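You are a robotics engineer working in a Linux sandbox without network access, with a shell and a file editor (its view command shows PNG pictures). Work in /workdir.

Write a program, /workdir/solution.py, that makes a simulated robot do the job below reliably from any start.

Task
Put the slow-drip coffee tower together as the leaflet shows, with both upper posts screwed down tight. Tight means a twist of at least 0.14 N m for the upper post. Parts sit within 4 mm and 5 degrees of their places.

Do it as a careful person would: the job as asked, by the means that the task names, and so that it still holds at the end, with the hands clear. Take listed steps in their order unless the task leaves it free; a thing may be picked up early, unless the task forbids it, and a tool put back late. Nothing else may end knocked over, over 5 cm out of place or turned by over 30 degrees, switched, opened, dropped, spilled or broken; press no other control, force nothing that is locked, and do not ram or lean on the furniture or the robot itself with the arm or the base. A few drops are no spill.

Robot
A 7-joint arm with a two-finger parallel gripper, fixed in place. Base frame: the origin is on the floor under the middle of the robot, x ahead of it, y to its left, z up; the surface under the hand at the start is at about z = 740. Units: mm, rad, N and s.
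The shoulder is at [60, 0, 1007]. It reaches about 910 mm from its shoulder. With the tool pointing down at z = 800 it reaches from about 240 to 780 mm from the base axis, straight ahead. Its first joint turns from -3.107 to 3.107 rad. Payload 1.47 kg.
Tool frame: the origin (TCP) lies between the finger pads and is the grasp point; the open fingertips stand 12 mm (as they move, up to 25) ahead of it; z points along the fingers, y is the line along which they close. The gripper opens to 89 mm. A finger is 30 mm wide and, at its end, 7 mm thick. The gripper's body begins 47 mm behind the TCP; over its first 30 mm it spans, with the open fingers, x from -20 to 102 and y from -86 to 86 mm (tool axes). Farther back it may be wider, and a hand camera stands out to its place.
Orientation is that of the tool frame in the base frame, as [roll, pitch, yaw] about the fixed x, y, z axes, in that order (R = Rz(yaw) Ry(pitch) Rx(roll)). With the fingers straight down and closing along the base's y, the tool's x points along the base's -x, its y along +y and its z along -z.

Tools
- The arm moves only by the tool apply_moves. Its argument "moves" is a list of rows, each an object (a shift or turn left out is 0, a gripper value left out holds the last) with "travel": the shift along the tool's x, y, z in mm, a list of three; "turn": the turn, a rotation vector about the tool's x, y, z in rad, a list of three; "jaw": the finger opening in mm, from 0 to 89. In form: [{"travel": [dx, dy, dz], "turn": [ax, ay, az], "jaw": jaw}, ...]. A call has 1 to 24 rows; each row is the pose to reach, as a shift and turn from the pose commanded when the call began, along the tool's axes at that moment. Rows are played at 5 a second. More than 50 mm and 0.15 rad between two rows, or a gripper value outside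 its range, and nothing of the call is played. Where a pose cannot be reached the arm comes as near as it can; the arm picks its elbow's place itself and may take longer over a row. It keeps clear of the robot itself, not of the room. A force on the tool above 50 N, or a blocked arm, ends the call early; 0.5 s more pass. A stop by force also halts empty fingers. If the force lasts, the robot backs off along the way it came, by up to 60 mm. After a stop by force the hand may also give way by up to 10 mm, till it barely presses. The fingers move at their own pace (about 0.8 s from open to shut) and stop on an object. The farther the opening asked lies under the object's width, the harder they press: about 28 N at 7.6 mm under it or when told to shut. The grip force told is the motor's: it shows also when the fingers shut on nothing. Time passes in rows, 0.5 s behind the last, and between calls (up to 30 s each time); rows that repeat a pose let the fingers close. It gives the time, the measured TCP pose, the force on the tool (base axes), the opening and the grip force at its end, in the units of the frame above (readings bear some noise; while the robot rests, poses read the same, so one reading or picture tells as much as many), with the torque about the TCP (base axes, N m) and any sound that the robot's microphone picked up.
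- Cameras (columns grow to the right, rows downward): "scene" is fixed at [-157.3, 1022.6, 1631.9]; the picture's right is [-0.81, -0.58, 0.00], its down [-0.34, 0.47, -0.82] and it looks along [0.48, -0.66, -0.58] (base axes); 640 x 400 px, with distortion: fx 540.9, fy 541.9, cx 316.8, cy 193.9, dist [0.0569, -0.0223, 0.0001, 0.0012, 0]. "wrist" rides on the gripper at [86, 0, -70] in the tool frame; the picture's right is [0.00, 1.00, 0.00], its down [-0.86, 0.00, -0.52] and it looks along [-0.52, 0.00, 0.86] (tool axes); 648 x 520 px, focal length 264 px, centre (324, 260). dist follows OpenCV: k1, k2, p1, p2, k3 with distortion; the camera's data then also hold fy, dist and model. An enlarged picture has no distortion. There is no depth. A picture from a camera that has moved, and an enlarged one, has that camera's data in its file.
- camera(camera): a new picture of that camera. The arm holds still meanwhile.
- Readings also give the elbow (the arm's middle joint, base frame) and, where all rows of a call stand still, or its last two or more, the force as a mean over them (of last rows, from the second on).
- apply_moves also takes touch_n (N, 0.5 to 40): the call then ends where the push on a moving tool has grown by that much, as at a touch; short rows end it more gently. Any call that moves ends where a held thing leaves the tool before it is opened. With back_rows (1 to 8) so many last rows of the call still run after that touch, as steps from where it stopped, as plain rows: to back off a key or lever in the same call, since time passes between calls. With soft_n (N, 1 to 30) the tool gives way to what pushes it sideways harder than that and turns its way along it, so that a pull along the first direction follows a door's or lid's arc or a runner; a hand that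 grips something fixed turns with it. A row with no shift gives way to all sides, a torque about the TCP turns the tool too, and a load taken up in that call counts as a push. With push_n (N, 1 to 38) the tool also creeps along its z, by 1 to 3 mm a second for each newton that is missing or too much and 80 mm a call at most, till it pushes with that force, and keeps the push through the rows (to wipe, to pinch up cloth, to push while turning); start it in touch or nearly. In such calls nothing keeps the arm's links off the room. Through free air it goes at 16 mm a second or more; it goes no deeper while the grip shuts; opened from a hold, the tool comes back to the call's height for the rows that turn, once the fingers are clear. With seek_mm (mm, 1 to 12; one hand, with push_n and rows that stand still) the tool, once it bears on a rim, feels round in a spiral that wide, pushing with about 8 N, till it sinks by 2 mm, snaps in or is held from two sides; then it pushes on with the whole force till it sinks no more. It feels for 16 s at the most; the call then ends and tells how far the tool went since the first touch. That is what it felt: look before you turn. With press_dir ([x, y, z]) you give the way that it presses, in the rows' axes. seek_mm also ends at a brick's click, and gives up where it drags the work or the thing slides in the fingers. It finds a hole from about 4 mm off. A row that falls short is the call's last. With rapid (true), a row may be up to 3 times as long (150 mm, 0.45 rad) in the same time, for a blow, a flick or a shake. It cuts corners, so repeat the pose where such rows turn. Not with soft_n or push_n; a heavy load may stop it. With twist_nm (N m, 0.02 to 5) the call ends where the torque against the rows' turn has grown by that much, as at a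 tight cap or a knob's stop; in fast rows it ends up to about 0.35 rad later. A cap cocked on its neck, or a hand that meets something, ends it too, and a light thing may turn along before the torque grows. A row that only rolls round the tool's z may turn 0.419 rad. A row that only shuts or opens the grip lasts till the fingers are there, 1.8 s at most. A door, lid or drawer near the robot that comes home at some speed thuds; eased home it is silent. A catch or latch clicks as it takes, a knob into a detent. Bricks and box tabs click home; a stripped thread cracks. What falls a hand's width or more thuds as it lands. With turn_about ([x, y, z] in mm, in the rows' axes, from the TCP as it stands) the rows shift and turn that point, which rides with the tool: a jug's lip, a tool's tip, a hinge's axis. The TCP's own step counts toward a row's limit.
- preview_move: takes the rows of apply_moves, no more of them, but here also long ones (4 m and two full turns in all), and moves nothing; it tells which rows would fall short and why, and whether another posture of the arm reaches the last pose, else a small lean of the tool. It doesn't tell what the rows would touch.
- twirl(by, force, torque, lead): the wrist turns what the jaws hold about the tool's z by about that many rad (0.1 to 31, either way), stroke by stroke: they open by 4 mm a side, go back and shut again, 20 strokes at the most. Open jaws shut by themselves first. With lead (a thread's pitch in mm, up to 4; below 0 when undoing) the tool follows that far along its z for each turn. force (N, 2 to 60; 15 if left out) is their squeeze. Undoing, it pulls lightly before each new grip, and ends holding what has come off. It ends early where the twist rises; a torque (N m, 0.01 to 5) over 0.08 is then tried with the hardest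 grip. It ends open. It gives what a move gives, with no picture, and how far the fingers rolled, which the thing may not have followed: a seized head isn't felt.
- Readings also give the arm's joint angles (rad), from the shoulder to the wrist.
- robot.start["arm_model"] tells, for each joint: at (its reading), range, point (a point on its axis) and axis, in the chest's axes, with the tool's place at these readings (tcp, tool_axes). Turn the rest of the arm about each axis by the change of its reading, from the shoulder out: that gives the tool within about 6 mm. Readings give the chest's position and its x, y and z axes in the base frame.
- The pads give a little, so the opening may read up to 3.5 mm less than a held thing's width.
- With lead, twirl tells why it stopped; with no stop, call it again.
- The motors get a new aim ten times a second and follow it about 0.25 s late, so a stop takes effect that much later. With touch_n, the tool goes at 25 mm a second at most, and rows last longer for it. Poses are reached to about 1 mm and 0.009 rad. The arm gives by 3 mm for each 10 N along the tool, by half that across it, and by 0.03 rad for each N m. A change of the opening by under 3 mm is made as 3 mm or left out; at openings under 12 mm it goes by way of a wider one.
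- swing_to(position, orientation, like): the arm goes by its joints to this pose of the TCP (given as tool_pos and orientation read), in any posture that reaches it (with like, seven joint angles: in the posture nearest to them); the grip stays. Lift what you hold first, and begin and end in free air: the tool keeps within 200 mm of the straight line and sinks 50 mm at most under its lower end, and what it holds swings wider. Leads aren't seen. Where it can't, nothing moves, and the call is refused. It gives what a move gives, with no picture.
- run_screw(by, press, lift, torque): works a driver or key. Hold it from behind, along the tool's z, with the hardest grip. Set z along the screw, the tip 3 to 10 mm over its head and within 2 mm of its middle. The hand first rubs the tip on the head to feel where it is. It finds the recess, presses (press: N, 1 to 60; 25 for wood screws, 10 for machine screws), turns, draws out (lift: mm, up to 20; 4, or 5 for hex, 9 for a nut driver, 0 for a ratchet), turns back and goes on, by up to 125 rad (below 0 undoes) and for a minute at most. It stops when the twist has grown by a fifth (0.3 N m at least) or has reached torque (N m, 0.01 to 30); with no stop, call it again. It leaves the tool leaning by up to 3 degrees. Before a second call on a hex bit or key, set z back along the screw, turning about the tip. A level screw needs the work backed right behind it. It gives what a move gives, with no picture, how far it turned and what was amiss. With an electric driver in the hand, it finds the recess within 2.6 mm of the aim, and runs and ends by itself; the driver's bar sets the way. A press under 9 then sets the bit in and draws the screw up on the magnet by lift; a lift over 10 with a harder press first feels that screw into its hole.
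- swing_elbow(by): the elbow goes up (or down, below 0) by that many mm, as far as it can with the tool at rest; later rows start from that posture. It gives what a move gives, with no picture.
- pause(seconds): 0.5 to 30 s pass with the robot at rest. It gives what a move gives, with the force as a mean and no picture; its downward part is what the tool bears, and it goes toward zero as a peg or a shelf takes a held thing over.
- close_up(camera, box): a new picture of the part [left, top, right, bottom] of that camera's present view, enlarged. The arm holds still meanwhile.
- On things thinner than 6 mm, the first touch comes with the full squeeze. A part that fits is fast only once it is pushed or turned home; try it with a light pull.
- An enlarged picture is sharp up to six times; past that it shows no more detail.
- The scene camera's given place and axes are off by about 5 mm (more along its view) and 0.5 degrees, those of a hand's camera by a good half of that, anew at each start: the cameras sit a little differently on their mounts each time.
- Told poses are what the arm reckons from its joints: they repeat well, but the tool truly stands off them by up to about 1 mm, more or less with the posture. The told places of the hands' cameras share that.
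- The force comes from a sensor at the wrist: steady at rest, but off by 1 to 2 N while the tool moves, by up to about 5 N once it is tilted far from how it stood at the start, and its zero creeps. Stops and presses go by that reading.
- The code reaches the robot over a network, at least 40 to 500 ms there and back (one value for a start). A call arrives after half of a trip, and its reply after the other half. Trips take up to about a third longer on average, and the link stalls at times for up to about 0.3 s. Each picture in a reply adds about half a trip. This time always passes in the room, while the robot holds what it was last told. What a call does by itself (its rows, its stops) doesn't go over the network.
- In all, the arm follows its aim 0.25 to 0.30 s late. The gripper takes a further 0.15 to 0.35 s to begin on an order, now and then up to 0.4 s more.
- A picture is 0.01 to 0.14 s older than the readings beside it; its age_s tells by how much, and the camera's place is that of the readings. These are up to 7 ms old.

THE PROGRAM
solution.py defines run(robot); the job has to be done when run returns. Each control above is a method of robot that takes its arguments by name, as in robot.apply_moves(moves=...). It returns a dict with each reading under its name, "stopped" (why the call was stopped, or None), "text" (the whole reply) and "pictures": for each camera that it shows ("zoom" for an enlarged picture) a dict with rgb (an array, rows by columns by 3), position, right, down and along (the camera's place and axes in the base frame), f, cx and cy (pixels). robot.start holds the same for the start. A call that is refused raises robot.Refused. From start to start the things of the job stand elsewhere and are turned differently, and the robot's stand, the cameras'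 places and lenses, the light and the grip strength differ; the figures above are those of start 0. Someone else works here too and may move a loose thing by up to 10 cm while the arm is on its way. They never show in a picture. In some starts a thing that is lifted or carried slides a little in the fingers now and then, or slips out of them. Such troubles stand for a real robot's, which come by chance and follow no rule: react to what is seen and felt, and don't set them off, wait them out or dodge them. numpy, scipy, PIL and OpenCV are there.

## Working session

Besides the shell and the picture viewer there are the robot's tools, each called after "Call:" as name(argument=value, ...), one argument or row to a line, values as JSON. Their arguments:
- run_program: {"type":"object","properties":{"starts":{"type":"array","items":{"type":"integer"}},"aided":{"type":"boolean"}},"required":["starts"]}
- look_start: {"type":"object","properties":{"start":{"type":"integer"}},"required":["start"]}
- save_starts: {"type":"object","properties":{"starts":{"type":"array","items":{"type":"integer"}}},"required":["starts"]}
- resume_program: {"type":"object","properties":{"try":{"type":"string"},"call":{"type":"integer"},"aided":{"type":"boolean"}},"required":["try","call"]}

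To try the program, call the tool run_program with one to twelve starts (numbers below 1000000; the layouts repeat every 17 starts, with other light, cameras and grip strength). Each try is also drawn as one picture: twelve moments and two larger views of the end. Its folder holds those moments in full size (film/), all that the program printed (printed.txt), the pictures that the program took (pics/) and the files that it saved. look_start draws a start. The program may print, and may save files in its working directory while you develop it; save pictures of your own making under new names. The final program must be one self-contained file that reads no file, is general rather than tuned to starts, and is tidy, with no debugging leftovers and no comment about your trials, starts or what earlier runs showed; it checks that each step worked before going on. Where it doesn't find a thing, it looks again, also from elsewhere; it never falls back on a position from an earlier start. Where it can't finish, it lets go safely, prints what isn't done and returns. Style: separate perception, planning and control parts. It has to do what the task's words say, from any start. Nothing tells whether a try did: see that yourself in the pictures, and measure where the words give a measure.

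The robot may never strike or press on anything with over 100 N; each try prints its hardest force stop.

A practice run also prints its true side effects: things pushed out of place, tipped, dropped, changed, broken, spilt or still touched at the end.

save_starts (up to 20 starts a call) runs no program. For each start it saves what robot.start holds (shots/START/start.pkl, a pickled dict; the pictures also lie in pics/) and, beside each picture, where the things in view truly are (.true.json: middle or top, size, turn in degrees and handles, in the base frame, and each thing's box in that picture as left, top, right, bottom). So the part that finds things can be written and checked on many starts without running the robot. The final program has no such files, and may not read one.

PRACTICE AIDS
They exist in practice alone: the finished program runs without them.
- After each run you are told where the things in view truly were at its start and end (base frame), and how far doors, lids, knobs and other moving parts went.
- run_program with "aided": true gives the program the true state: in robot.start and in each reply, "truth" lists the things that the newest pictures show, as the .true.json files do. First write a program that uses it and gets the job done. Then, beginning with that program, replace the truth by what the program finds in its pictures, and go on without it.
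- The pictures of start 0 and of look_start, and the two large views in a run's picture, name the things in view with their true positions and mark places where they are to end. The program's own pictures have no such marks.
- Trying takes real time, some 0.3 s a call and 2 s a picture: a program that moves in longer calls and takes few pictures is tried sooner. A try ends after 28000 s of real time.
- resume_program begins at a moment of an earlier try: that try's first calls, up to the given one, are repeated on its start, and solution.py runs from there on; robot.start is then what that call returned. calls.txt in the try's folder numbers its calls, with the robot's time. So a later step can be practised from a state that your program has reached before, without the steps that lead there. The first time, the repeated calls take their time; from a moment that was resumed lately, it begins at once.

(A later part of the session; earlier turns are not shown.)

```bash
cd /workdir; cat src/6_planning.py
```

```text
# ======================================================================================
# Planning: reach, room, grasps and routes
# ======================================================================================

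STEP_SHIFT, STEP_TURN = 36.0, 0.125     # between two poses of a path
TIGHT, ROOMY = 1.5, 20.0                # the least clearance at a grasp or a seat, and on the way between them
SPARE = 0.12                            # between a joint and the end of its range
LIFT = 22.0                             # takes a part out of its holder
CRUISING_HEIGHT = 80.0                  # above the table on long ways, in case a thing has been moved there
WELL_INSIDE = 130.0                     # the table's edge, where a part that falls stays on the table
HEADROOM = 76.0                         # above the table, under the tower's lower shelf and what hangs from it
POST_GRIP = 71.0                        # the TCP's height above the shelf as the turning of a post begins


def line(start, end, shift=STEP_SHIFT, turn=STEP_TURN):
    """Poses along the straight way from start to end, the start left out."""
    length = max(np.linalg.norm((end - start)[:3, 3]) / shift, np.linalg.norm(turn_of(end @ inverse(start))) / turn)
    return [between(start, end, share) for share in np.linspace(0, 1, max(1, int(np.ceil(length))) + 1)[1:]]


def backed_off(tool, distance):
    return shifted(tool, -distance * tool[:3, 2])


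def cruising(tool, body, table):
    """The pose above or under the tool's at which the hand, with what it holds, is at its cruising height."""
    return shifted(tool, (table.height + CRUISING_HEIGHT - apply(tool, body)[:, 2].min()) * UP)


def at_rest(thing):
    """A thing as it will lie once it is let go: upright, if it is tipped little enough to right itself."""
    rights_itself = angle_between(thing.axis, UP) < np.radians(thing.kind.rights_from + 1)
    return stood_up(thing, thing.points[:, 2].min()) if rights_itself else thing


class Kinematics:
    """The arm's joints, with the elbow kept in the upright plane through the shoulder."""

    FREE_JOINTS = [0, 1, 3, 4, 5, 6]

    def __init__(self, start):
        model, chest = start["arm_model"], pose(start["chest position"], np.array(start["chest axes"]).T)
        self.zero, self.home = np.array(model["at"]), tool_pose(start)
        self.pivots, self.axes = apply(chest, np.array(model["point"])), unit(model["axis"] @ chest[:3, :3].T)
        self.low, self.high = (np.array(model["range"]) + [0.1, -0.1]).T
        self.low[[1, 3]], self.high[[0, 3]] = (-1.4, 0.5), (2.0, 2.95)    # clear of the mast and of a straight arm
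        self.shoulder = self.pivots[1]

    def forward(self, joints):
        """The tool's pose, and a point on each joint's axis with the direction of that axis."""
        frame, pivots, axes = np.eye(4), [], []
        for pivot, axis, angle in zip(self.pivots, self.axes, joints - self.zero):
            pivots.append(apply(frame, pivot))
            axes.append(frame[:3, :3] @ axis)
            turn = rotation(axis * angle)
            frame = frame @ pose(pivot - turn @ pivot, turn)
        return frame @ self.home, np.array(pivots), np.array(axes)

    def solve(self, tool, near=None):
        """Joint angles for a pose of the tool, or None if it is out of reach."""
        if near is None:
            near = np.array([heading(backed_off(tool, 200)[:3, 3] - self.shoulder), 0.1, 0, 1.6, 0, 1.3, 0])
            offset = inverse(self.forward(near)[0]) @ tool
            near[6] = np.arctan2(offset[1, 0] - offset[0, 1], offset[0, 0] + offset[1, 1])
        joints = np.clip(near, self.low, self.high)
        for _ in range(25):
            reached, pivots, axes = self.forward(joints)
            error = np.r_[(tool - reached)[:3, 3] / 300, cv2.Rodrigues(tool[:3, :3] @ reached[:3, :3].T)[0][:, 0]]
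            if np.abs(error).max() < 1e-3:
                return joints
            slopes = np.c_[np.cross(axes, reached[:3, 3] - pivots) / 300, axes][self.FREE_JOINTS]
            change = slopes @ np.linalg.solve(slopes.T @ slopes + 1e-3 * np.eye(6), error)
            joints[self.FREE_JOINTS] += change / max(1.0, 2 * np.abs(change).max())
            joints = np.clip(joints, self.low, self.high)
        return None

    def at_ease(self, tool, spare=SPARE):
        """Joint angles for a pose that the arm reaches with so much to spare at each joint, or None."""
        joints = self.solve(tool)
        if joints is None or np.minimum(joints - self.low, self.high - joints).min() <= spare:
            return None
        return joints

    def underside(self, joints):
        """Points under the forearm and the wrist."""
        elbow, _, wrist, flange = self.forward(joints)[1][3:]
        spine = np.vstack([np.linspace(elbow, wrist, 12), np.linspace(wrist, flange, 5)])
        return (spine[:, None] + np.vstack([circle(55, -30, 25)[0], circle(25, -62, 25)[0]])).reshape(-1, 3)


class Terrain:
    """The height of whatever is on and round the table, as seen from above or from a lower ceiling."""

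    CELL, MARGINS = PLAN_CELL / 3, (TIGHT, 3.0, 5.0, 8.0, 13.0, ROOMY)

    def __init__(self, table, things, ceiling=np.inf):
        self.table, self.things, self.ceiling = table, things, table.height + HEADROOM
        self.roofs = [thing for thing in things if thing.kind is SHELF and thing.frame[2, 3] > self.ceiling]
        self.heights = np.kron(table.height + table.surroundings, np.ones((3, 3))).astype(np.float32)
        for points in (thing.points for thing in things):
            points = points[points[:, 2] < ceiling]
            np.maximum.at(self.heights, self.cells(points), points[:, 2])
        self.heights = cv2.morphologyEx(self.heights, cv2.MORPH_CLOSE, np.ones((3, 3), np.uint8))
        self.grown, heights, done = {}, self.heights, 0
        for margin in self.MARGINS:
            heights = cv2.dilate(heights, disc(round(margin / self.CELL) - done))
            self.grown[margin], done = heights + margin, round(margin / self.CELL)

    @cached_property
    def beneath(self):
        return Terrain(self.table, self.things, self.ceiling)

    def cells(self, points):
        return plan_cells(points, 3)

    def open_spot(self):
        """The middle of a wide, flat and handy patch of the table or of a board, away from tall things."""
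        def width(area, enough):
            return np.minimum(PLAN_CELL * cv2.distanceTransform(np.uint8(area), cv2.DIST_L2, 3), enough)

        heights, spots = self.heights[1::3, 1::3] - self.table.height, []
        handy = width(heights < 100, 280) / 4 - np.abs(np.linalg.norm(FLOOR_PLAN, axis=2) - 520) / 8
        for floor in (0, BOARD_TOP):
            flat = width(self.table.top & (np.abs(heights - floor) < 2), 90)
            merit = flat + 2 * np.minimum(flat, 50) + handy
            spots.append((merit.max(), FLOOR_PLAN.reshape(-1, 3)[merit.argmax()] + (self.table.height + floor) * UP))
        return max(spots, key=lambda spot: spot[0])[1]

    def room(self, points):
        """The widest of the margins that all these points keep, or 0."""
        cells, kept = self.cells(points), 0.0
        for margin in self.MARGINS:
            if (points[:, 2] < self.grown[margin][cells]).any():
                break
            kept = margin
        return kept

    def room_beneath(self, points):
        """The same for points that may be under the tower's shelves."""
        low = points[:, 2] < self.ceiling - 4
        return min(self.room(points[~low]), self.beneath.room(points[low])) if self.roofs else self.room(points)

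    def lanes(self, part):
        """The ways along which a part can slide without meeting anything or nearing the table's edge."""
        for far, direction in product((25, 50, 80), map(level, np.arange(24) * np.pi / 12)):
            if self.table.top[plan_cells(part.middle + (far + 60) * direction)] and all(
                    self.room_beneath(part.points + gone * direction + 4 * UP) for gone in spread(8, far, 6)):
                yield far * direction

    def dropped(self, part):
        """The part let down on what is under it."""
        floor = (self.beneath if self.roofs else self).heights[self.cells(part.points)]
        return Thing(part.kind, shifted(part.frame, (floor - part.points[:, 2]).max() * UP))

    def covers(self, points):
        """Whether any of these points is under a shelf of the tower."""
        low = points[points[:, 2] < self.ceiling] * [1, 1, 0]
        return any((roof.distance(low + roof.middle[2] * UP) < 6).any() for roof in self.roofs)


@dataclass(eq=False)
class Hold:
    """A way to have a part in the fingers."""

    kind: Kind
    frame: np.ndarray       # the part's pose in the tool frame
    width: float
    cost: float = 0.0
    former: tuple = ()      # the poses from which it seems to have slid

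    @property
    def points(self):
        return apply(self.frame, self.kind.shape.points)

    @cached_property
    def depth(self):
        """How far the hand has to back off for the fingers to be clear of the part."""
        return fingertip(self.width) - self.points[np.abs(self.points[:, 0]) < 30, 2].min() + 8

    def tool_for(self, frame, like):
        """The tool's pose that puts the part in this frame, spun about its axis to stay nearest to another pose."""
        held = like @ self.frame
        if self.kind.round:
            frame = pose(frame[:3, 3], held[:3, :3] @ axes_along(frame[:3, 2] @ held[:3, :3]))
        elif frame[:3, 0] @ held[:3, 0] < 0:
            frame = frame @ turned(np.pi * UP)
        return frame @ inverse(self.frame)

    def can_lift(self, frame):
        """Whether a part in this frame can be held so without the fingers pointing upward."""
        return abs(angle_between(self.frame[:3, 2], -UP) - angle_between(frame[:3, 2], UP)) < np.pi / 2 + 0.05

    @cached_property
    def fits(self):
        """Whether the hand can slide onto the part, and touches it with the pads alone even if a little off."""
        def gap(opening, shift):
            return self.kind.shape.distance(apply(inverse(self.frame), hand_points(opening) + shift)).min()

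        return (all(gap(self.width + 1.6, off * self.frame[:3, 2] * [1, 0, 1]) > 0.3 for off in (-2.2, 2.2))
                and all(gap(self.width + 6, -back * UP) > 1.7 for back in (0, 6, 12, 20)))


def side_holds(kind, offsets):
    """Holds across a part's axis; the cheapest are square, deep and in the middle of the pads."""
    found, pitches = {}, range(-165, 181, 15) if kind.round else range(-45, 46, 15)
    for (width, low, high), degrees, offset in product(kind.grips, pitches, offsets):
        pitch, tip = np.radians(degrees), fingertip(width)
        axes = rotation(pitch * Y) @ rotation(np.pi * Y)
        lowest = max(low, high - 30) if abs(degrees) < 50 else low
        border = min(3, (high - low) / 2)
        for height, inset in product(spread(lowest + border, high - border, 12), (2, 3.5, 5.5, 7.5, 11, 17)):
            aside = offset * X if kind.round else axes @ (offset * X)
            hold = Hold(kind, pose(aside + (tip - inset) * UP - height * axes[:, 2], axes), width)
            strip = lattice([0] if kind.round else np.arange(-124, 125, 4), [0], np.arange(low + 0.25, high, 0.5))
            x, _, z = apply(hold.frame, strip).T
            on_pad = (np.abs(x) < 13.5) & (z < tip - 1.2) & (z > tip - 38)
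            contact = 0.5 * on_pad.sum() * (1 if kind.round else 0.3)
            if contact >= min(6.5, high - low):
                hold.cost = (1.2 * abs(pitch) + 14 / min(contact, 24) + abs(x[on_pad].mean()) / 15
                             + abs(offset) / 40 * (not kind.round) + 0.3 * (width != kind.grips[0][0]))
                found.setdefault((width, degrees, *np.round(hold.frame[:3, 3] / 1.5)), hold)
    return list(found.values())


def face_holds(offsets):
    """Holds on both faces of a shelf that stands on its edge."""
    for side, pitch, offset, inset in product((-1, 1), np.radians(range(-30, 31, 15)), offsets, (24, 14)):
        axes = rotation(pitch * Y) @ rotation(side * np.pi / 2 * X)
        edge = axes @ [offset, -side * SHELF_WIDTH / 2, SHELF_THICKNESS / 2]
        yield Hold(SHELF, pose((fingertip(SHELF_THICKNESS) - inset) * UP - edge, axes), SHELF_THICKNESS,
                   1.2 * abs(pitch) + 48 / inset + abs(offset) / 40)


def offsets_along(kind):
    """How far from the middle of the pads a part's middle may be."""
    return [0] + [side * far for far in ((6, 9, 11.5) if kind.round else (25, 50, 75, 100, 110)) for side in (-1, 1)]


@cache
def holds(kind):
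    """The ways to hold a kind of part, the best first."""
    offsets = offsets_along(kind)
    return sorted([*side_holds(kind, offsets), *face_holds(offsets * (kind is SHELF))], key=lambda hold: hold.cost)


@cache
def makeshift_holds(kind):
    """Holds that will do for setting a part aside: on two opposite edges of a shelf that lies tipped."""
    found, offsets = [], offsets_along(kind) * (kind is SHELF)
    for roll, offset, bare in product(np.radians([10, -10, 20, -20, 28, -28]), offsets, (2, 3.5)):
        axes = rotation(roll * X) @ rotation(np.pi * Y)
        width, depth = np.abs(axes[1:, 1:]) @ [SHELF_WIDTH, SHELF_THICKNESS]
        middle = [offset, 0, fingertip(width) + bare - depth / 2]
        found.append(Hold(kind, pose(middle - axes @ kind.shape.middle, axes), width,
                          bare + 6 * abs(roll) + abs(offset) / 40))
    return sorted(found, key=lambda hold: hold.cost)


def poses_behind(part, way):
    """Poses of the tool with its shut fingers just behind a part, as seen along a level way; the squarest first."""
    hand, heights = hand_points(0), part.points[:, 2]
    tips = hand[hand[:, 2] > fingertip(0) - 40][::4]
    backs = -np.arange(0, part.kind.shape.radius + 40, 2)[:, None] * way
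    for skew, pitch, quarter in product((0, -0.5, 0.5), (0, 0.3, -0.3, 0.6, 0.9), range(4)):
        axes = rotation((heading(way) + skew + quarter * np.pi / 2) * UP) @ rotation(-pitch * Y) @ rotation(np.pi * X)
        for aside, share in product((0, -8, 8, -16, 16), (0.3, 0.6)):
            spot = part.middle + aside * np.cross(UP, way) - fingertip(0) * axes[:, 2]
            tool = pose([*spot[:2], heights.min() + share * min(np.ptp(heights), 30) - (hand @ axes[2]).min()], axes)
            gaps = part.distance(apply(tool, tips) + backs[:, None]).min(1)
            if gaps.min() < -1 and gaps[-1] > 3:
                yield shifted(tool, backs[np.flatnonzero(gaps <= 3)[-1] + 1])


@dataclass
class Stance:
    """A pose of the tool at a grasp or a seat, and how wide the fingers open there."""

    tool: np.ndarray
    opening: float
    cost: float = 0.0
    tuck: float = 0.0       # how far the hand has to back off before there is nothing above it


@dataclass
class Transfer:
    hold: Hold
    pick: Stance
    seat: np.ndarray
    place: Stance

    @property
    def cost(self):
        return self.hold.cost + self.pick.cost + self.place.cost


@dataclass
class Route:
    """Poses of the tool: up out of a cramped place, legs through open air (with joint angles), down into another."""

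    out: list
    legs: list
    down: list


class Planner:
    def __init__(self, kinematics):
        self.kinematics = kinematics
        self.failed = []    # poses of the tool at which a grasp has gone wrong

    def reaches(self, tool, terrain, spare=SPARE):
        joints = self.kinematics.at_ease(tool, spare)
        return joints is not None and terrain.room(self.kinematics.underside(joints)) >= 8

    def access(self, tool, hold, opening, terrain, tucks):
        """The room for the hand at a grasp and on its way out, with the first of these tucks that frees it."""
        hand, room = hand_points(hold.width, opening), ROOMY
        for tuck in tucks:
            frame = backed_off(tool, tuck)
            room = terrain.room_beneath(apply(frame, hand[::9])) and min(room, terrain.room_beneath(apply(frame, hand)))
            if not room or (tuck and not terrain.room_beneath(apply(frame, hold.points) + 4 * UP)):
                break
            if not terrain.covers(apply(frame, np.vstack([hand, hold.points]))):
                return min(room, terrain.room(apply(backed_off(tool, max(tuck, hold.depth)), hand))), tuck
        return 0.0, 0.0

    def stance(self, frame, hold, terrain, rise, limit=np.inf, tucks=(0,)):
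        """The best stance for a part with this pose and hold, from which the hand can also rise so far."""
        if hold.kind.round:
            frame = pose(frame[:3, 3], axes_along(frame[:3, 2]))
            spins = heading(frame[:3, 2]) + np.arange(24) * np.pi / 12
            attitudes = [turned(spin * UP) for spin in spins]
        else:
            attitudes = [np.eye(4), turned(np.pi * UP)]
        options, failed = [], [tool for tool in self.failed if np.linalg.norm((tool - frame)[:3, 3]) < 130]
        for attitude in attitudes:
            tool = frame @ attitude @ inverse(hold.frame)
            outward = unit((tool[:3, 3] - self.kinematics.shoulder) * [1, 1, 0])
            cost = 0.5 * (1 - tool[:3, 0] @ unit(outward + UP)) + (1 + tool[2, 2]) * (1.5 - outward @ tool[:3, 2])
            cost += abs(tool[2, 1]) + 3 * sum(apart(tool, other) < 20 for other in failed)
            if tool[2, 2] < 0.05 and abs(tool[2, 1]) < 0.8 and cost < limit:
                for gap, dearer in ((6, 0), (3.5, 0.6)):
                    room, tuck = self.access(tool, hold, hold.width + 2 * gap, terrain, tucks)
                    if room:
                        options.append(Stance(tool, hold.width + 2 * gap, cost + dearer + 5 / room + tuck / 40, tuck))
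                    if room >= 8:
                        break
        for option in sorted(options, key=lambda option: option.cost):
            if option.cost < limit and all(self.reaches(tool, terrain) for tool in (
                    shifted(backed_off(option.tool, option.tuck), rise * UP), option.tool,
                    backed_off(option.tool, max(option.tuck, hold.depth)))):
                return option
        return None

    def grasp(self, part, hold, terrain, limit=np.inf):
        """The best stance for taking a part with this hold, or None."""
        if hold.can_lift(part.frame) and hold.fits:
            return self.stance(part.frame, hold, terrain, LIFT, limit, range(0, 101, 10))
        return None

    def transfer(self, part, seat, terrain, choice=None):
        """The best way to take a part to a seat, by any hold or by one of a choice; None if there is none."""
        best, least = None, np.inf
        for hold in holds(part.kind) if choice is None else choice:
            if hold.cost + 0.8 < least and hold.can_lift(seat):
                pick = self.grasp(part, hold, terrain, least - hold.cost - 0.4)
                place = pick and self.stance(seat, hold, terrain, part.kind.entry + 12, least - hold.cost - pick.cost)
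                if place:
                    best = Transfer(hold, pick, seat, place)
                    least = best.cost
        return best

    def can_grasp(self, part, terrain):
        return any(self.grasp(part, hold, terrain) for hold in holds(part.kind) + makeshift_holds(part.kind))

    def choice(self, part, terrain):
        """The holds by which a part can be taken as it lies."""
        return [hold for hold in holds(part.kind) + makeshift_holds(part.kind) if self.grasp(part, hold, terrain)]

    def leads_on(self, part, goals, terrain):
        """Whether a part that lies so can be taken to one of these poses."""
        choice = self.choice(part, terrain)
        return any(self.transfer(part, goal, terrain, choice) for goal in goals)

    def removal(self, part, berths, terrain, seat=None):
        """The way to the first of these berths that a part can be taken to.

        With a seat, berths come first from which the part can go on to that seat or at least be set upright.
        """
        choice, first = self.choice(part, terrain), None
        righting = [berth for berth in berths if at_rest(Thing(part.kind, berth)).axis[2] > 0.99]
        for berth in berths:
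            resting = at_rest(Thing(part.kind, berth))
            if np.linalg.norm(resting.middle - part.middle) > 25 or angle_between(resting.axis, part.axis) > 0.2:
                transfer = self.transfer(part, berth, terrain, choice)
                goals = [seat] if resting.axis[2] > 0.99 else [seat] + righting
                if transfer and (seat is None or self.leads_on(resting, goals, terrain)):
                    return transfer
                first = first or transfer
        return first

    def push(self, part, way, terrain):
        """A path on which the shut fingers come in behind a part and push it that way, or None."""
        hand = hand_points(0)
        for tool in poses_behind(part, unit(way)):
            entry, end = backed_off(tool, 80), shifted(tool, way)
            if (terrain.room_beneath(apply(tool, hand[::9])) and not terrain.covers(apply(entry, hand))
                    and all(terrain.room_beneath(apply(at, hand)) for at in line(entry, tool, 8) + line(tool, end, 8))
                    and all(part.distance(apply(at, hand)).min() > TIGHT for at in line(entry, tool, 8))
                    and all(self.reaches(at, terrain) for at in (entry, tool, end))):
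                return [entry, tool, end]
        return None

    def dislodging(self, part, terrain):
        """The path of a push that brings a part to where it can be grasped, or None."""
        for way in terrain.lanes(part):
            path = self.push(part, way, terrain)
            if path and self.can_grasp(terrain.dropped(Thing(part.kind, shifted(part.frame, way))), terrain):
                return path
        return None

    def over_post(self, seat):
        """The pose for turning a post: along its axis, or leaning as little as the arm's reach demands; or None."""
        outward = level(heading(seat[:3, 3] - self.kinematics.shoulder))
        upright = rotation(heading(outward) * UP) @ rotation(np.pi * X)
        tools = (pose(apply(seat, POST_GRIP * UP), rotation(lean * np.cross(outward, UP)) @ upright)
                 for lean in np.radians(np.arange(7)))
        return next((tool for tool in tools if self.kinematics.at_ease(tool) is not None), None)

    def climb(self, tool, body, terrain):
        """Poses straight above the tool, drawn in or out where the arm's reach demands it, with their joint angles."""
        inward = unit((self.kinematics.shoulder - tool[:3, 3]) * [1, 1, 0])
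        ladder, joints = [], None
        for _ in range(14):
            for draw in (0, 10, -10, 22, -22, 35):
                rung = shifted(tool, 25 * UP * bool(ladder) + draw * inward)
                joints = self.kinematics.solve(rung, ladder[-1][1] if ladder else None)
                if joints is not None and (not draw or not ladder or terrain.room(apply(rung, body)) >= 3):
                    break
            else:
                return ladder
            tool = rung
            ladder.append((tool, joints))
        return ladder

    def route(self, start, goal, body, terrain):
        """The way up from the start, over all that is in the way and down to the goal, or None."""
        up, down = self.climb(start, body, terrain), self.climb(goal, body, terrain)
        clear = [next((k for k, (tool, _) in enumerate(ladder) if terrain.room(apply(tool, body)) >= ROOMY), None)
                 for ladder in (up, down)]
        if None in clear:
            return None
        lowest = min(up[clear[0]][0][2, 3], down[clear[1]][0][2, 3])
        if np.linalg.norm((goal - start)[:2, 3]) > 220:
            lowest = max(lowest, cruising(start, body, terrain.table)[2, 3])
        for height in np.arange(0, 400, 25) + lowest:
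            top = [max(first, sum(tool[2, 3] < height for tool, _ in ladder[:-1]))
                   for first, ladder in zip(clear, (up, down))]
            crossing = self.arc(up[top[0]][1], down[top[1]][1], body, terrain)
            if crossing:
                return Route([tool for tool, _ in up[1:clear[0] + 1]],
                             [up[clear[0] + 1:top[0] + 1], crossing, down[clear[1]:top[1]][::-1]],
                             [tool for tool, _ in down[:clear[1]][::-1]])
        return None

    def arc(self, start, end, body, terrain):
        """The tool's poses, with the joint angles, as these turn evenly from start to end; None if that isn't clear."""
        poses = []
        for joints in np.linspace(start, end, 2 + int(np.abs(end - start) @ [40, 40, 0, 30, 12, 14, 9])):
            tool = self.kinematics.forward(joints)[0]
            if terrain.room(apply(tool, body)) < ROOMY or terrain.room(self.kinematics.underside(joints)) < 8:
                return None
            poses.append((tool, joints))
        return poses

    def inward(self, start, body, terrain):
        """A low path away from the table's edge; it is empty if the edge is far off or there is no room."""
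        def margin(tool):
            return min(terrain.table.margins[plan_cells(tool[:3, 3])], WELL_INSIDE)

        paths = [[shifted(start, rise * UP + gone * level(angle)) for gone in (0, far)]
                 for rise, far, angle in product((0, 15), (50, 80, 110), np.arange(16) * np.pi / 8)]
        for raised, end in sorted(paths, key=lambda path: -margin(path[1])):
            if (margin(end) > margin(start) + 30 and self.reaches(end, terrain)
                    and all(terrain.room(apply(tool, body)) >= 8 for tool in line(raised, end, 8))):
                return [raised, end]
        return []

    def low_stop(self, start, goal, body, terrain):
        """The last pose on the way to a goal at which the hand can stay low over the table, or None."""
        tools = (cruising(tool, body, terrain.table) for tool in line(goal, start, 25, np.inf)[3:-3])
        return next((tool for tool in tools if terrain.room(apply(tool, body)) >= ROOMY
                     and self.reaches(tool, terrain)), None)

    def aimed(self, eye, target, mount):
        """The tool's pose that puts the camera at the eye, with the target in view ahead of the fingers."""
        outward = level(heading(eye - self.kinematics.shoulder))
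        side, ray = np.cross(UP, outward), unit(target - eye)
        ray = unit(ray - 0.7 * (ray @ side) * side)
        across = unit(np.cross(ray, outward))
        axes = np.c_[np.cross(across, ray), across, ray] @ rotation(0.24 * Y)
        return pose(eye - axes @ mount[:3, 3], axes)

    def vantage(self, target, bearing, distance, mount, body, terrain):
        """A pose for a slanting look at the target from about that bearing (0 is from beyond it), or None."""
        options = product(np.arange(-4, 5) * 0.35, (0.62, 0.4, 0.2), (0, 60, 130, 220))
        for turn, slant, farther in sorted(options, key=lambda option: np.abs(option) @ [1, -3, 1 / 150]):
            away = level(heading(target - self.kinematics.shoulder) + bearing + turn)
            eye = target + (distance + farther) * (np.sin(slant) * away + np.cos(slant) * UP)
            tool = self.aimed(eye, target, mount)
            if terrain.room(apply(tool, body)) >= ROOMY and self.reaches(tool, terrain, 2 * SPARE):
                return tool
        return None

    def lookouts(self, tool, body, held, target, sight_from, terrain, others, last=None):
        """Two poses near the tool's, turned like it or more steeply, that give different views of the target."""
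        options, probes, lean = [], target.probes, angle_between(tool[:3, 2], -UP)
        steeper = [rotation(unit(np.cross(tool[:3, 2], -UP)) * (lean - 0.35))] if lean > 0.6 else []
        asides = [far * level(heading(tool[:3, 1]) + k * np.pi / 4) for far in (50, 100) for k in range(8)]
        for turn, aside, rise in product([np.eye(3)] + steeper, [np.zeros(3)] + asides, (20, 60, 110, 170)):
            candidate = pose(tool[:3, 3] + aside + rise * UP, turn @ tool[:3, :3])
            if terrain.room(apply(candidate, body[::5])) >= ROOMY:
                sight = sight_from(candidate)
                if held:
                    sight.mask(Thing(held.kind, candidate @ held.frame))
                shown = probes[sight.shows(probes, others)]
                if len(shown) > 3:
                    options.append((len(shown) / np.linalg.norm(sight.eye - target.middle) ** 0.5, candidate))
        chosen = [] if last is None else [last]
        while len(chosen) < 2:
            rays = [sight_from(candidate).eye - target.middle for candidate in chosen]
            options.sort(key=lambda option: -option[0] * np.prod(
                [min(angle_between(ray, sight_from(option[1]).eye - target.middle), 0.55) for ray in rays]))
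            best = next((candidate for _, candidate in options if self.reaches(candidate, terrain)
                         and terrain.room(apply(candidate, body)) >= ROOMY), None)
            if best is None:
                break
            chosen.insert(0, best)
        return chosen
```

```bash
cd /workdir; cat src/7_control.py debug.py inject2.py; cat dev.py cm.py
```

```text
# ======================================================================================
# Control
# ======================================================================================

class Trouble(Exception):
    """Something has not gone as planned."""


class OutOfReach(Trouble):
    """The arm could not go all the way, though nothing stopped it."""


class Arm:
    """The robot's moves and the hand's readings.

    Rows count from the pose last commanded, which the hand only reaches to within a millimetre. That pose,
    the aim, is reckoned from the rows sent and from the readings since the last stop.
    """

    def __init__(self, robot):
        self.robot = robot
        self.note(robot.start)
        self.reckon()

    def note(self, reply):
        self.tool, self.joints = tool_pose(reply), np.array(reply["joint angles"])
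        self.opening, self.force = reply["opening"], np.array(reply["wrist_force"])
        return reply

    def reckon(self, sent=None):
        if sent is None or self.off_by(sent) > 3:
            self.aim, self.readings = self.tool, 1
        else:
            self.readings = min(self.readings + 1, 8)
            self.aim = between(sent, self.tool, 1 / self.readings)

    def off_by(self, target):
        return apart(self.tool, target)

    def play(self, poses, **options):
        """Plays the poses as rows; gives why they were stopped, if they were."""
        while poses:
            batch, poses = poses[:24], poses[24:]
            steps = [inverse(self.aim) @ target for target in batch]
            rows = [{"travel": step[:3, 3].tolist(), "turn": turn_of(step).tolist()} for step in steps]
            stopped = self.note(self.robot.apply_moves(moves=rows, **options))["stopped"]
            self.reckon(None if stopped else batch[-1])
            if stopped or (poses and self.off_by(batch[-1]) > 8):
                return stopped
        return None

    def follow(self, path):
        """Goes along a path through free air, easing in and out."""
        if not path:
            return
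        fine = [tool for a, b in zip([self.aim] + path, path) for tool in line(a, b, STEP_SHIFT / 8, STEP_TURN / 8)]
        rows = [fine[k] for k in range(min(3, len(fine) - 1), len(fine) - 3, 8)] + fine[-3:-2] + fine[-1:]
        stopped = self.play(rows)
        if stopped:
            raise Trouble(f"a move was stopped ({stopped})")
        if self.off_by(path[-1]) > 15:
            raise OutOfReach("a move fell short")

    def feel(self, path, step=5.0, touch=6.0):
        """Goes slowly along a path; tells whether it was stopped short of the end, as by a touch."""
        rows = [tool for a, b in zip([self.aim] + path, path) for tool in line(a, b, step, 0.04)]
        return self.play(rows, touch_n=touch) is not None or self.off_by(path[-1]) > 8

    def lower(self, home, touch=5.0):
        """Lowers the hand till it bears on something, giving way to lead-ins; tells how far short of home it is."""
        goal, short = shifted(home, -4 * UP), np.inf
        while True:
            self.feel([goal], 1.5, touch)
            before, short = short, (self.tool - home)[2, 3]
            if short < 1.5 or short > before - 0.7:
                return short
            goal[:2, 3] = self.tool[:2, 3]

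    def seek(self, home, push):
        """Feels round for the hole under the hand and presses down there; tells how far short of home it ends."""
        down = -UP @ self.aim[:3, :3]
        self.note(self.robot.apply_moves(moves=4 * [{}], push_n=push, seek_mm=3.0, press_dir=down.tolist()))
        self.reckon()
        return (self.tool - home)[2, 3]

    def jaw(self, opening):
        self.note(self.robot.apply_moves(moves=[{"jaw": float(opening)}]))

    def swing(self, tool, joints):
        """Goes by the joints to a pose, in the posture nearest to these; tells whether the robot would."""
        angles = Rotation.from_matrix(tool[:3, :3]).as_euler("xyz")
        try:
            reply = self.note(self.robot.swing_to(position=tool[:3, 3].tolist(), orientation=angles.tolist(),
                                                  like=joints.tolist()))
        except self.robot.Refused:
            return False
        self.aim, self.readings = (self.tool, 1) if reply["stopped"] else (tool, 4)
        return not reply["stopped"]

    def repose(self, joints):
        """Brings the arm back to a posture that it has strayed from, by small steps and with the tool in place."""
        if abs(self.joints[2]) > 0.45 or abs(self.joints[4] - joints[4]) > 1.5:
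            for like in np.linspace(self.joints, joints, 2 + int(np.abs(joints - self.joints).max() / 0.4))[1:]:
                self.swing(self.aim, like)

    def travel(self, leg):
        """Follows poses through open air in their postures, a few at a time where the wrist is nearly straight."""
        while leg:
            count = next((k + 1 for k, (_, joints) in enumerate(leg)
                          if abs(joints[5]) < 0.5 and np.abs(joints - leg[0][1]).max() > 0.35), len(leg))
            self.repose(leg[0][1])
            self.follow([tool for tool, _ in leg[:count]])
            self.repose(leg[count - 1][1])
            leg = leg[count:]

    def unwind(self):
        """Rolls the wrist back to the middle of its range."""
        self.follow([self.aim @ turned(-share * self.joints[6] * UP) for share in (0.5, 1.0)])

    def twirl(self, **arguments):
        reply = self.note(self.robot.twirl(**arguments))
        self.reckon()
        return reply


class Camera:
    """The hand camera."""

    def __init__(self, robot, arm):
        self.robot, self.arm, self.correction = robot, arm, np.eye(4)
        picture = robot.start["pictures"]["wrist"]
        self.mount = inverse(arm.tool) @ camera_pose(picture)
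        self.focal, self.centre = picture["f"], np.array([picture["cx"], picture["cy"]])
        self.size = np.array(picture["rgb"].shape[1::-1])

    def sight_from(self, tool):
        return Sight(tool @ self.mount @ self.correction, self.focal, self.centre, self.size, tool, self.arm.opening)

    def whole(self, aim):
        picture = self.robot.camera(camera="wrist")["pictures"]["wrist"]
        return View(picture, self.mount, self.correction, self.arm.opening, aim)

    def close_up(self, points, border):
        """An enlarged picture of these points and so many mm round them."""
        sight, aim = self.sight_from(self.arm.tool), points.mean(0)
        pixels, border = sight.project(points), border * self.focal / max(sight.depth(aim), 30)
        low, high = (np.clip(corner, 0, self.size) for corner in (pixels.min(0) - border, pixels.max(0) + border))
        extent = self.size * np.clip(((high - low) / self.size).max(), 0.2, 1)
        corner = np.clip((low + high - extent) / 2, 0, self.size - extent)
        picture = self.robot.close_up(camera="wrist", box=[*corner.tolist(), *(corner + extent).tolist()])
        return View(picture["pictures"]["zoom"], self.mount, self.correction, self.arm.opening, aim)


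# ---- development hooks
import pickle, time, traceback, os
np.set_printoptions(precision=2, suppress=True, linewidth=170)
LOG = open("log.txt", "w"); SHOTS = []; JOB = []; DEPTH = [0]; DUMPS = []
def log(*a):
    print(f"[{JOB[0].arm.time if JOB else 0:.0f} {time.process_time():.0f} c{CALLS[0]}]", *a, file=LOG, flush=True)
CALLS = [0]
def wrap(cls, name):
    def deco(f):
        orig = getattr(cls, name)
        setattr(cls, name, lambda *a, **k: f(orig, *a, **k))
    return deco
def gwrap(name):
    def deco(f):
        orig = globals()[name]
        globals()[name] = lambda *a, **k: f(orig, *a, **k)
    return deco
@wrap(Job, "__init__")
def _(orig, self, robot):
    orig(self, robot); JOB.append(self)
@wrap(Arm, "note")
def _(orig, self, reply):
    self.time = reply["time_s"]; self.reply = reply; CALLS[0] += bool(JOB)
    st = reply["stopped"]
    extra = [l for l in reply["text"].split("\n") if l.split(":")[0] not in ("time_s", "tool_pos", "orientation", "wrist_force", "mean force", "moment", "opening", "finger_force", "joint angles", "elbow", "chest position", "chest axes", "stopped", "joints allow a turn about the tool's z of") and not l.endswith("can: row 1")]
    extra = [l[:200] for l in extra if not l.startswith(("stopped in row", "truth", "stops so far"))]
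    if JOB and (extra or (st and "by as much as was asked" not in st)): log("  NOTE:", st, extra, reply["wrist_force"], reply["tool_pos"], reply["opening"])
    return orig(self, reply)
@wrap(View, "__init__")
def _(orig, self, picture, mount, correction, opening, aim):
    orig(self, picture, mount, correction, opening, aim); self.number = len(SHOTS); CALLS[0] += 1
    j = JOB[0]
    SHOTS.append({**{k: v for k, v in picture.items() if k != "rgb"}, "mount": mount, "opening": opening, "aim": aim, "q": j.arm.joints, "hold": j.hold and (j.hold.kind.name, j.hold.frame)})
def brief(t): return f"{t.kind.name} {t.middle.round(1)} tilt {np.degrees(angle_between(t.axis, UP)):.1f} score {t.score:.2f}"
def pack(t): return (t.kind.name, BOARDS.get(t.kind, 0), t.frame, t.score)
def state():
    j = JOB[0]; w = j.place
    return dict(correction=j.camera.correction, table={**w.table.__dict__, "refuted": []}, base=pack(w.base), boards=[pack(t) for t in w.boards], loose=[pack(t) for t in w.loose],
                placed=[(s.kind.name, s.along, s.height, pack(t)) for s, t in w.placed.items()], mount=j.camera.mount, tight=[s.along for s in j.tight])
FITS = []
def dump(name, **more):
    pickle.dump(dict(truth=TRUTH, shots=SHOTS, fits=FITS, start={k: v for k, v in JOB[0].arm.robot.start.items() if k != "pictures"}, **state(), **more), open(name, "wb"))
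@wrap(Workplace, "review")
def _(orig, self, views, *more):
    n = len(DUMPS); DUMPS.append(n); dump(f"before{n}.pkl", views=[v.number for v in views]); known = self.things()
    orig(self, views, *more); log(f"review {n} views {views[0].number}-{views[-1].number} base", self.base.frame[:3, 3], "mount", JOB[0].camera.correction[:3, 3], "missing", [k.name for k in PARTS if self.missing(k)])
    for t in self.things():
        if t not in known and t.kind not in BOARDS or n == 0: log("    new", brief(t))
    for t in known:
        if t not in self.things() and t.kind not in BOARDS: log("    gone", brief(t))
    if n == 0: dump("survey.pkl")
    try:
        for t in truths(views).values():
            if t["name"].split()[-1] in [k.name for k in PARTS] and min(np.linalg.norm(o.middle - t["centre"]) for o in self.things()) > 5: log("    UNKNOWN", t["name"], t["centre"], t["yaw"], t["tilt"])
        if not JOB[0].pending():
            for t in truths(views).values(): log("    TRUE", t["name"], apply(inverse(self.base.frame), np.array(t["centre"])).round(1), t["tilt"])
    except Exception: log(traceback.format_exc(), str(TRUTH.get(views[0].number))[:300])
def truths(views):
    lists = [TRUTH.get(v.number) or [] for v in views]
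    return {(t["name"], tuple(t["centre"])): t for l in lists for t in (l["things"] if isinstance(l, dict) else l) if "centre" in t}
@wrap(Workplace, "has_left_its_seat")
def _(orig, self, step, views):
    r = orig(self, step, views); part = self.placed[step]; others = self.near(part); vs = nearest_views(views, part, others)
    if len(vs) > 1 and (r or not JOB[0].pending()): log("    left", r, step.kind.name, step.along, f"there {refine(part, vs, FIXED, others, (2, 1)).score:.2f}", diff(part, refit(part, vs, others)))
    return r
@wrap(Job, "set_down")
def _(orig, self, frame, stance):
    log("  set down", frame[:3, 3], frame[:3, 2]); return orig(self, frame, stance)
@wrap(Arm, "seek")
def _(orig, self, home, push):
    r = orig(self, home, push); log("    SEEK", push, "to", (self.tool - home)[:3, 3], self.opening); return r
def diff(a, b): return f"d {b.middle - a.middle} {np.degrees(turn_of(b.frame @ inverse(a.frame))).round(1)} score {b.score:.2f}"
@gwrap("measure")
def _(orig, thing, views, others, stiffness):
    r = orig(thing, views, others, stiffness); FITS.append(("measure", [v.number for v in views], pack(r or thing), [pack(o) for o in others]))
    log("    measure", thing.kind.name, [v.number for v in views], r and diff(thing, r)); return r
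@gwrap("refit_in_hand")
def _(orig, guesses, view):
    held = guesses[0]; r = orig(guesses, view); FITS.append(("hand", [view.number], pack(r), [pack(held)])); R = view.tool[:3, :3]
    big = np.linalg.norm(r.points - held.points, axis=1).max() > 2.5
    log("    SLID" if big else "    hand", view.number, f"d {(r.middle - held.middle) @ R} {np.degrees(turn_of(r.frame @ inverse(held.frame)) @ R).round(1)} score {r.score:.2f}"); return r
@wrap(Workplace, "is_seated")
def _(orig, self, step, part, slack=1, aside=1):
    r = orig(self, step, part, slack, aside)
    if slack == 1 and part not in self.loose and step not in self.placed: log("    seated", r, diff(Thing(step.kind, self.seat(step)), part))
    return r
@wrap(Job, "fit")
def _(orig, self, step):
    log("STEP", step.kind.name, step.along); return orig(self, step)
@wrap(Job, "take")
def _(orig, self, part, tr):
    h = tr.hold; log(f"  take {brief(part)} costs {h.cost:.1f} {tr.pick.cost:.1f} {tr.place.cost:.1f} foot {h.frame[:3, 3]} ax {h.frame[:3, 2]}")
    orig(self, part, tr); log("    taken", self.arm.opening)
@wrap(Arm, "lower")
def _(orig, self, home, touch=5.0):
    a, c = (self.tool - home)[:3, 3], CALLS[0]; r = orig(self, home, touch)
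    if touch > 5: log("    SEEK straight", touch, a[2].round(1), r.round(1))
    pass; log("    lower from", a, "to", (self.tool - home)[:3, 3], "calls", CALLS[0] - c, self.opening); return r
@wrap(Job, "feel_plate")
def _(orig, self):
    r = orig(self); log("plate felt", round(r - PLATE, 2), "seen", self.place.base.frame[2, 3].round(2)); return r
@wrap(Job, "report")
def _(orig, self, trouble):
    log("TROUBLE", trouble, self.arm.tool[:3, 3], self.arm.opening); DUMPS.append(0); dump(f"trouble{len(DUMPS)}.pkl")
    TROUBLES.append(str(trouble))
    if len(TROUBLES) > MAXT[0] or (len(TROUBLES) > 3 and len(set(TROUBLES[-4:])) == 1 and "slipped" not in TROUBLES[-1]): raise RuntimeError("too many troubles")
TROUBLES = []; MAXT = [14]
@wrap(Arm, "swing")
def _(orig, self, tool, joints):
    q = self.joints; r = orig(self, tool, joints)
    if not r or np.abs(q - joints).max() > 0.45 and JOB[0].has_bearings: log("    swing", r, q, joints)
    return r
TRUTH = {}
@wrap(Camera, "close_up")
def _(orig, self, points, border):
    if type(self.robot).__name__ != "R":
        class R:
            wrapped = True
            def __init__(s, r): s.r = r
            def __getattr__(s, n): return getattr(s.r, n)
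            def close_up(s, **k):
                reply = s.r.close_up(**k); TRUTH[len(SHOTS)] = reply.get("truth"); return reply
        self.robot = R(self.robot)
    return orig(self, points, border)
_run = run
def run(robot):
    try: _run(robot)
    except Exception: log(traceback.format_exc()); print(traceback.format_exc()[-120:])
    finally: dump("end.pkl"); log("end"); print(len(TROUBLES), "troubles")
@wrap(Job, "nudge")
def _(orig, self, part, path):
    log("  set down NUDGE", brief(part), (path[2] - path[1])[:3, 3], path[1][:3, 2]); return orig(self, part, path)
@wrap(Job, "finish")
def _(orig, self):
    import resource; log("memory", resource.getrusage(resource.RUSAGE_SELF).ru_maxrss // 1024); return orig(self)
@wrap(Workplace, "verify")
def _(orig, self, part, close, views):
    known, b = self.things(), brief(part); orig(self, part, close, views); log("    verify", [v.number for v in close], b, "->", f"{part.score:.2f}" if part in self.loose else "gone")
    for t in self.things():
        if t not in known: log("    new", brief(t))
@wrap(Job, "carry_toward")
def _(orig, self, goal):
    a, t = self.arm.tool[:3, 3], self.arm.time; orig(self, goal); log(f"    carried {np.linalg.norm((self.arm.tool[:3, 3] - a)[:2]):.0f} left {np.linalg.norm((self.arm.tool - goal)[:2, 3]):.0f} z {self.arm.tool[2, 3]:.0f} {self.arm.time - t:.0f}s")
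@wrap(Planner, "inward")
def _(orig, self, start, body, terrain):
    r = orig(self, start, body, terrain); m = lambda t: round(float(terrain.table.margins[plan_cells(t[:3, 3])]))
    if r or m(start) < 100: log("    inward", JOB[0].hold.kind.name, m(start), r and (m(r[1]), (r[1] - start)[:3, 3].round()))
    return r

# ---- practice only: opens the fingers over the tower to exercise the recovery
RNG = [None]; DROPPED = Counter(); MAXT[0] = 40
@wrap(Job, "line_up")
def _(orig, self, step, stance):
    if RNG[0] is None: RNG[0] = np.random.default_rng(int(abs(self.place.base.frame[0, 3]) * 1000))
    r = orig(self, step, stance); rng = RNG[0]
    if DROPPED[step] < 1 and rng.random() < ((1.0 if step.height > 100 else 0.5) if step.kind is SHELF else 0.08):
        DROPPED[step] += 1
        self.arm.feel([shifted(self.arm.aim, rng.choice([1.5, 3, 8]) * level(rng.random() * 6.28) + rng.random() * 10 * UP) @ turned(rng.normal() * 0.02 * UP)])
        self.arm.jaw(min(89, self.hold.width + 14)); self.arm.follow([backed_off(self.arm.aim, self.hold.depth + 10)]); self.arm.jaw(0); log("  INJECT", step.kind.name, step.height)
        raise Trouble("injected slipped")
    DROPPED[step] += 1
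    return r
import glob, pickle, json, time, sys, os
os.environ.setdefault('OPENBLAS_NUM_THREADS','1')
for _f in sorted(glob.glob('/workdir/src/[0-9]_*.py')): exec(compile(open(_f).read(),_f,'exec'))
from mont import mont
np.set_printoptions(precision=2,suppress=True,linewidth=170)
_a=np.arcsin(0.5172); MOUNT=pose([85.65,0,-70.35],np.c_[[0,1,0],[-np.cos(_a),0,-np.sin(_a)],[-np.sin(_a),0,np.cos(_a)]])
def mkview(p,M=np.eye(4),dist=400):
    v=View(p,MOUNT,M,p.get('opening',88.7),p['aim'] if 'aim' in p else np.array(p['position'])+dist*np.array(p['along'])); v.rgb=p['rgb']; return v
def load(s):
    V,T,S=pickle.load(open(f'/workdir/data/v{s}.pkl','rb')); return dict(V),T,S
def geo(name):
    p=json.load(open(f'/workdir/geo/{name}.json')); p['rgb']=cv2.imread(f'/workdir/geo/{name}.png')[...,::-1]; return p
def overlay(view,things,scale=1,others=(),masked=True,dot=10):
    im=cv2.resize(view.rgb[...,::-1],None,fx=scale,fy=scale,interpolation=cv2.INTER_CUBIC)
    for t in things:
        P,_,w=view.outline(t,150 if t.kind.round else 300,others)
        for (u,v),ww in zip((view.project(P)+0.5)*scale-0.5,w): cv2.circle(im,(int(u*16),int(v*16)),dot,(0,255,0) if ww>.9 else (255,0,255),-1,cv2.LINE_AA,4)
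    return im
def crop(view,thing,size=300,margin=1.25,**k):
    c=view.project(thing.middle); r=thing.kind.shape.radius*margin*view.focal/view.depth(thing.middle); s=size/2/r
    im=overlay(view,[thing],s,**k) if s<4 else overlay(view,[thing],4,**k); s=min(s,4)
    im=cv2.getRectSubPix(im,(int(2*r*s),)*2,tuple(float(x) for x in (c+.5)*s-.5)); return cv2.resize(im,(size,size))
KINDS={'tower base':BASE,'drip server':SERVER,'server funnel':FUNNEL,'grounds cylinder':CYLINDER,'drip spreader':SPREADER,'drip valve':VALVE,'water globe':GLOBE,'globe lid':LID,'post finial':FINIAL,'tower shelf':SHELF}
BYNAME={k.name:k for k in PARTS+(BASE,STAND)}
def unpack(p): return Thing([k for k,h in BOARDS.items() if h==p[1]][0] if p[0]=='board' else BYNAME[p[0]],p[2],p[3])
class Run:
    def __init__(s,d,name='end'):
        s.d=d=glob.glob(f'/workdir/runs/*{d}')[-1]; s.__dict__.update(pickle.load(open(f'{d}/{name}.pkl','rb')))
        s.files=sorted((f for f in glob.glob(d+'/pics/*.png') if not os.path.basename(f).startswith('000')),key=lambda f:int(os.path.basename(f).split('_')[0]))
        t=Table.__new__(Table); t.__dict__.update(s.table); s.table=t
        if not hasattr(t,"ground"): t.ground=(cv2.dilate(np.uint8(t.top),disc(4))>0)&((t.surroundings<15)|(t.surroundings==NEIGHBOURS_HEIGHT))
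        s.base=unpack(s.base); s.boards=[unpack(p) for p in s.boards]; s.loose=[unpack(p) for p in s.loose]; s.placed=[unpack(p[3]) for p in s.placed]
    def view(s,n,M=None):
        p=dict(s.shots[n]); p['rgb']=cv2.imread(s.files[n])[...,::-1]
        v=View(p,p['mount'],s.correction if M is None else M,p['opening'],p['aim']); v.rgb=p['rgb']; return v
class Plain:
    """views of a run without hooks, by call number; calibration from a hooked run of the same start"""
    def __init__(s,d,like):
        s.r=Run(like); s.d=d=f'/workdir/runs/{d}'
        files=sorted((f for f in glob.glob(d+'/pics/*.png') if not os.path.basename(f).startswith('000')),key=lambda f:int(os.path.basename(f).split('_')[0]))
        s.calls=[int(l.split()[0]) for l in open(f'{d}/calls.txt') if l.split()[-1] in('close_up','camera')]; s.files=dict(zip(s.calls,files))
    def view(s,c,opening=30,z=755):
        p=json.load(open(s.files[c][:-3]+'json')); p['rgb']=cv2.imread(s.files[c])[...,::-1]; h,w=p['rgb'].shape[:2]
        ray=np.array(p['along'])+np.array(p['right'])*(w/2-p['cx'])/p['f']+np.array(p['down'])*(h/2-p['cy'])/p['f']
        aim=np.array(p['position'])+ray*(z-p['position'][2])/ray[2]
        v=View(p,s.r.mount,s.r.correction,opening,aim); v.rgb=p['rgb']; v.number=c; return v
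    def place(s,xy,yaw,count):
        w=Workplace(); w.table=s.r.table; w.boards=s.r.boards; w.base=Thing(BASE,pose([*xy,s.r.base.frame[2,3]],rotation(np.radians(yaw)*UP)))
        for st in w.steps[:count]: w.placed[st]=Thing(st.kind,w.seat(st))
        return w
def brief(t): return f"{t.kind.name} {t.middle.round(1)} tilt {np.degrees(angle_between(t.axis, UP)):.1f} score {t.score:.2f}"
import sys,glob,cv2,numpy as np,os
run,out,nums=sys.argv[1],sys.argv[2],sys.argv[3:]
files=sorted([f for f in glob.glob(f'{run}/pics/*.png') if not os.path.basename(f).startswith('000_')],key=lambda f:int(os.path.basename(f).split('_')[0]))
calls=[int(l.split()[0]) for l in open(f'{run}/calls.txt') if l.split()[-1] in('close_up','camera')]
print(len(files),len(calls))
m=dict(zip(calls,files)); ims=[]
for n in nums:
    n=min(m,key=lambda c:abs(c-int(n)))
    im=cv2.resize(cv2.imread(m[n]),(432,346),interpolation=cv2.INTER_AREA); cv2.putText(im,f'{n} v{calls.index(n)}',(5,20),0,0.7,(0,255,255),2); ims.append(im)
while len(ims)%3: ims.append(0*ims[0])
cv2.imwrite(out,np.vstack([np.hstack(ims[i:i+3]) for i in range(0,len(ims),3)]))
```

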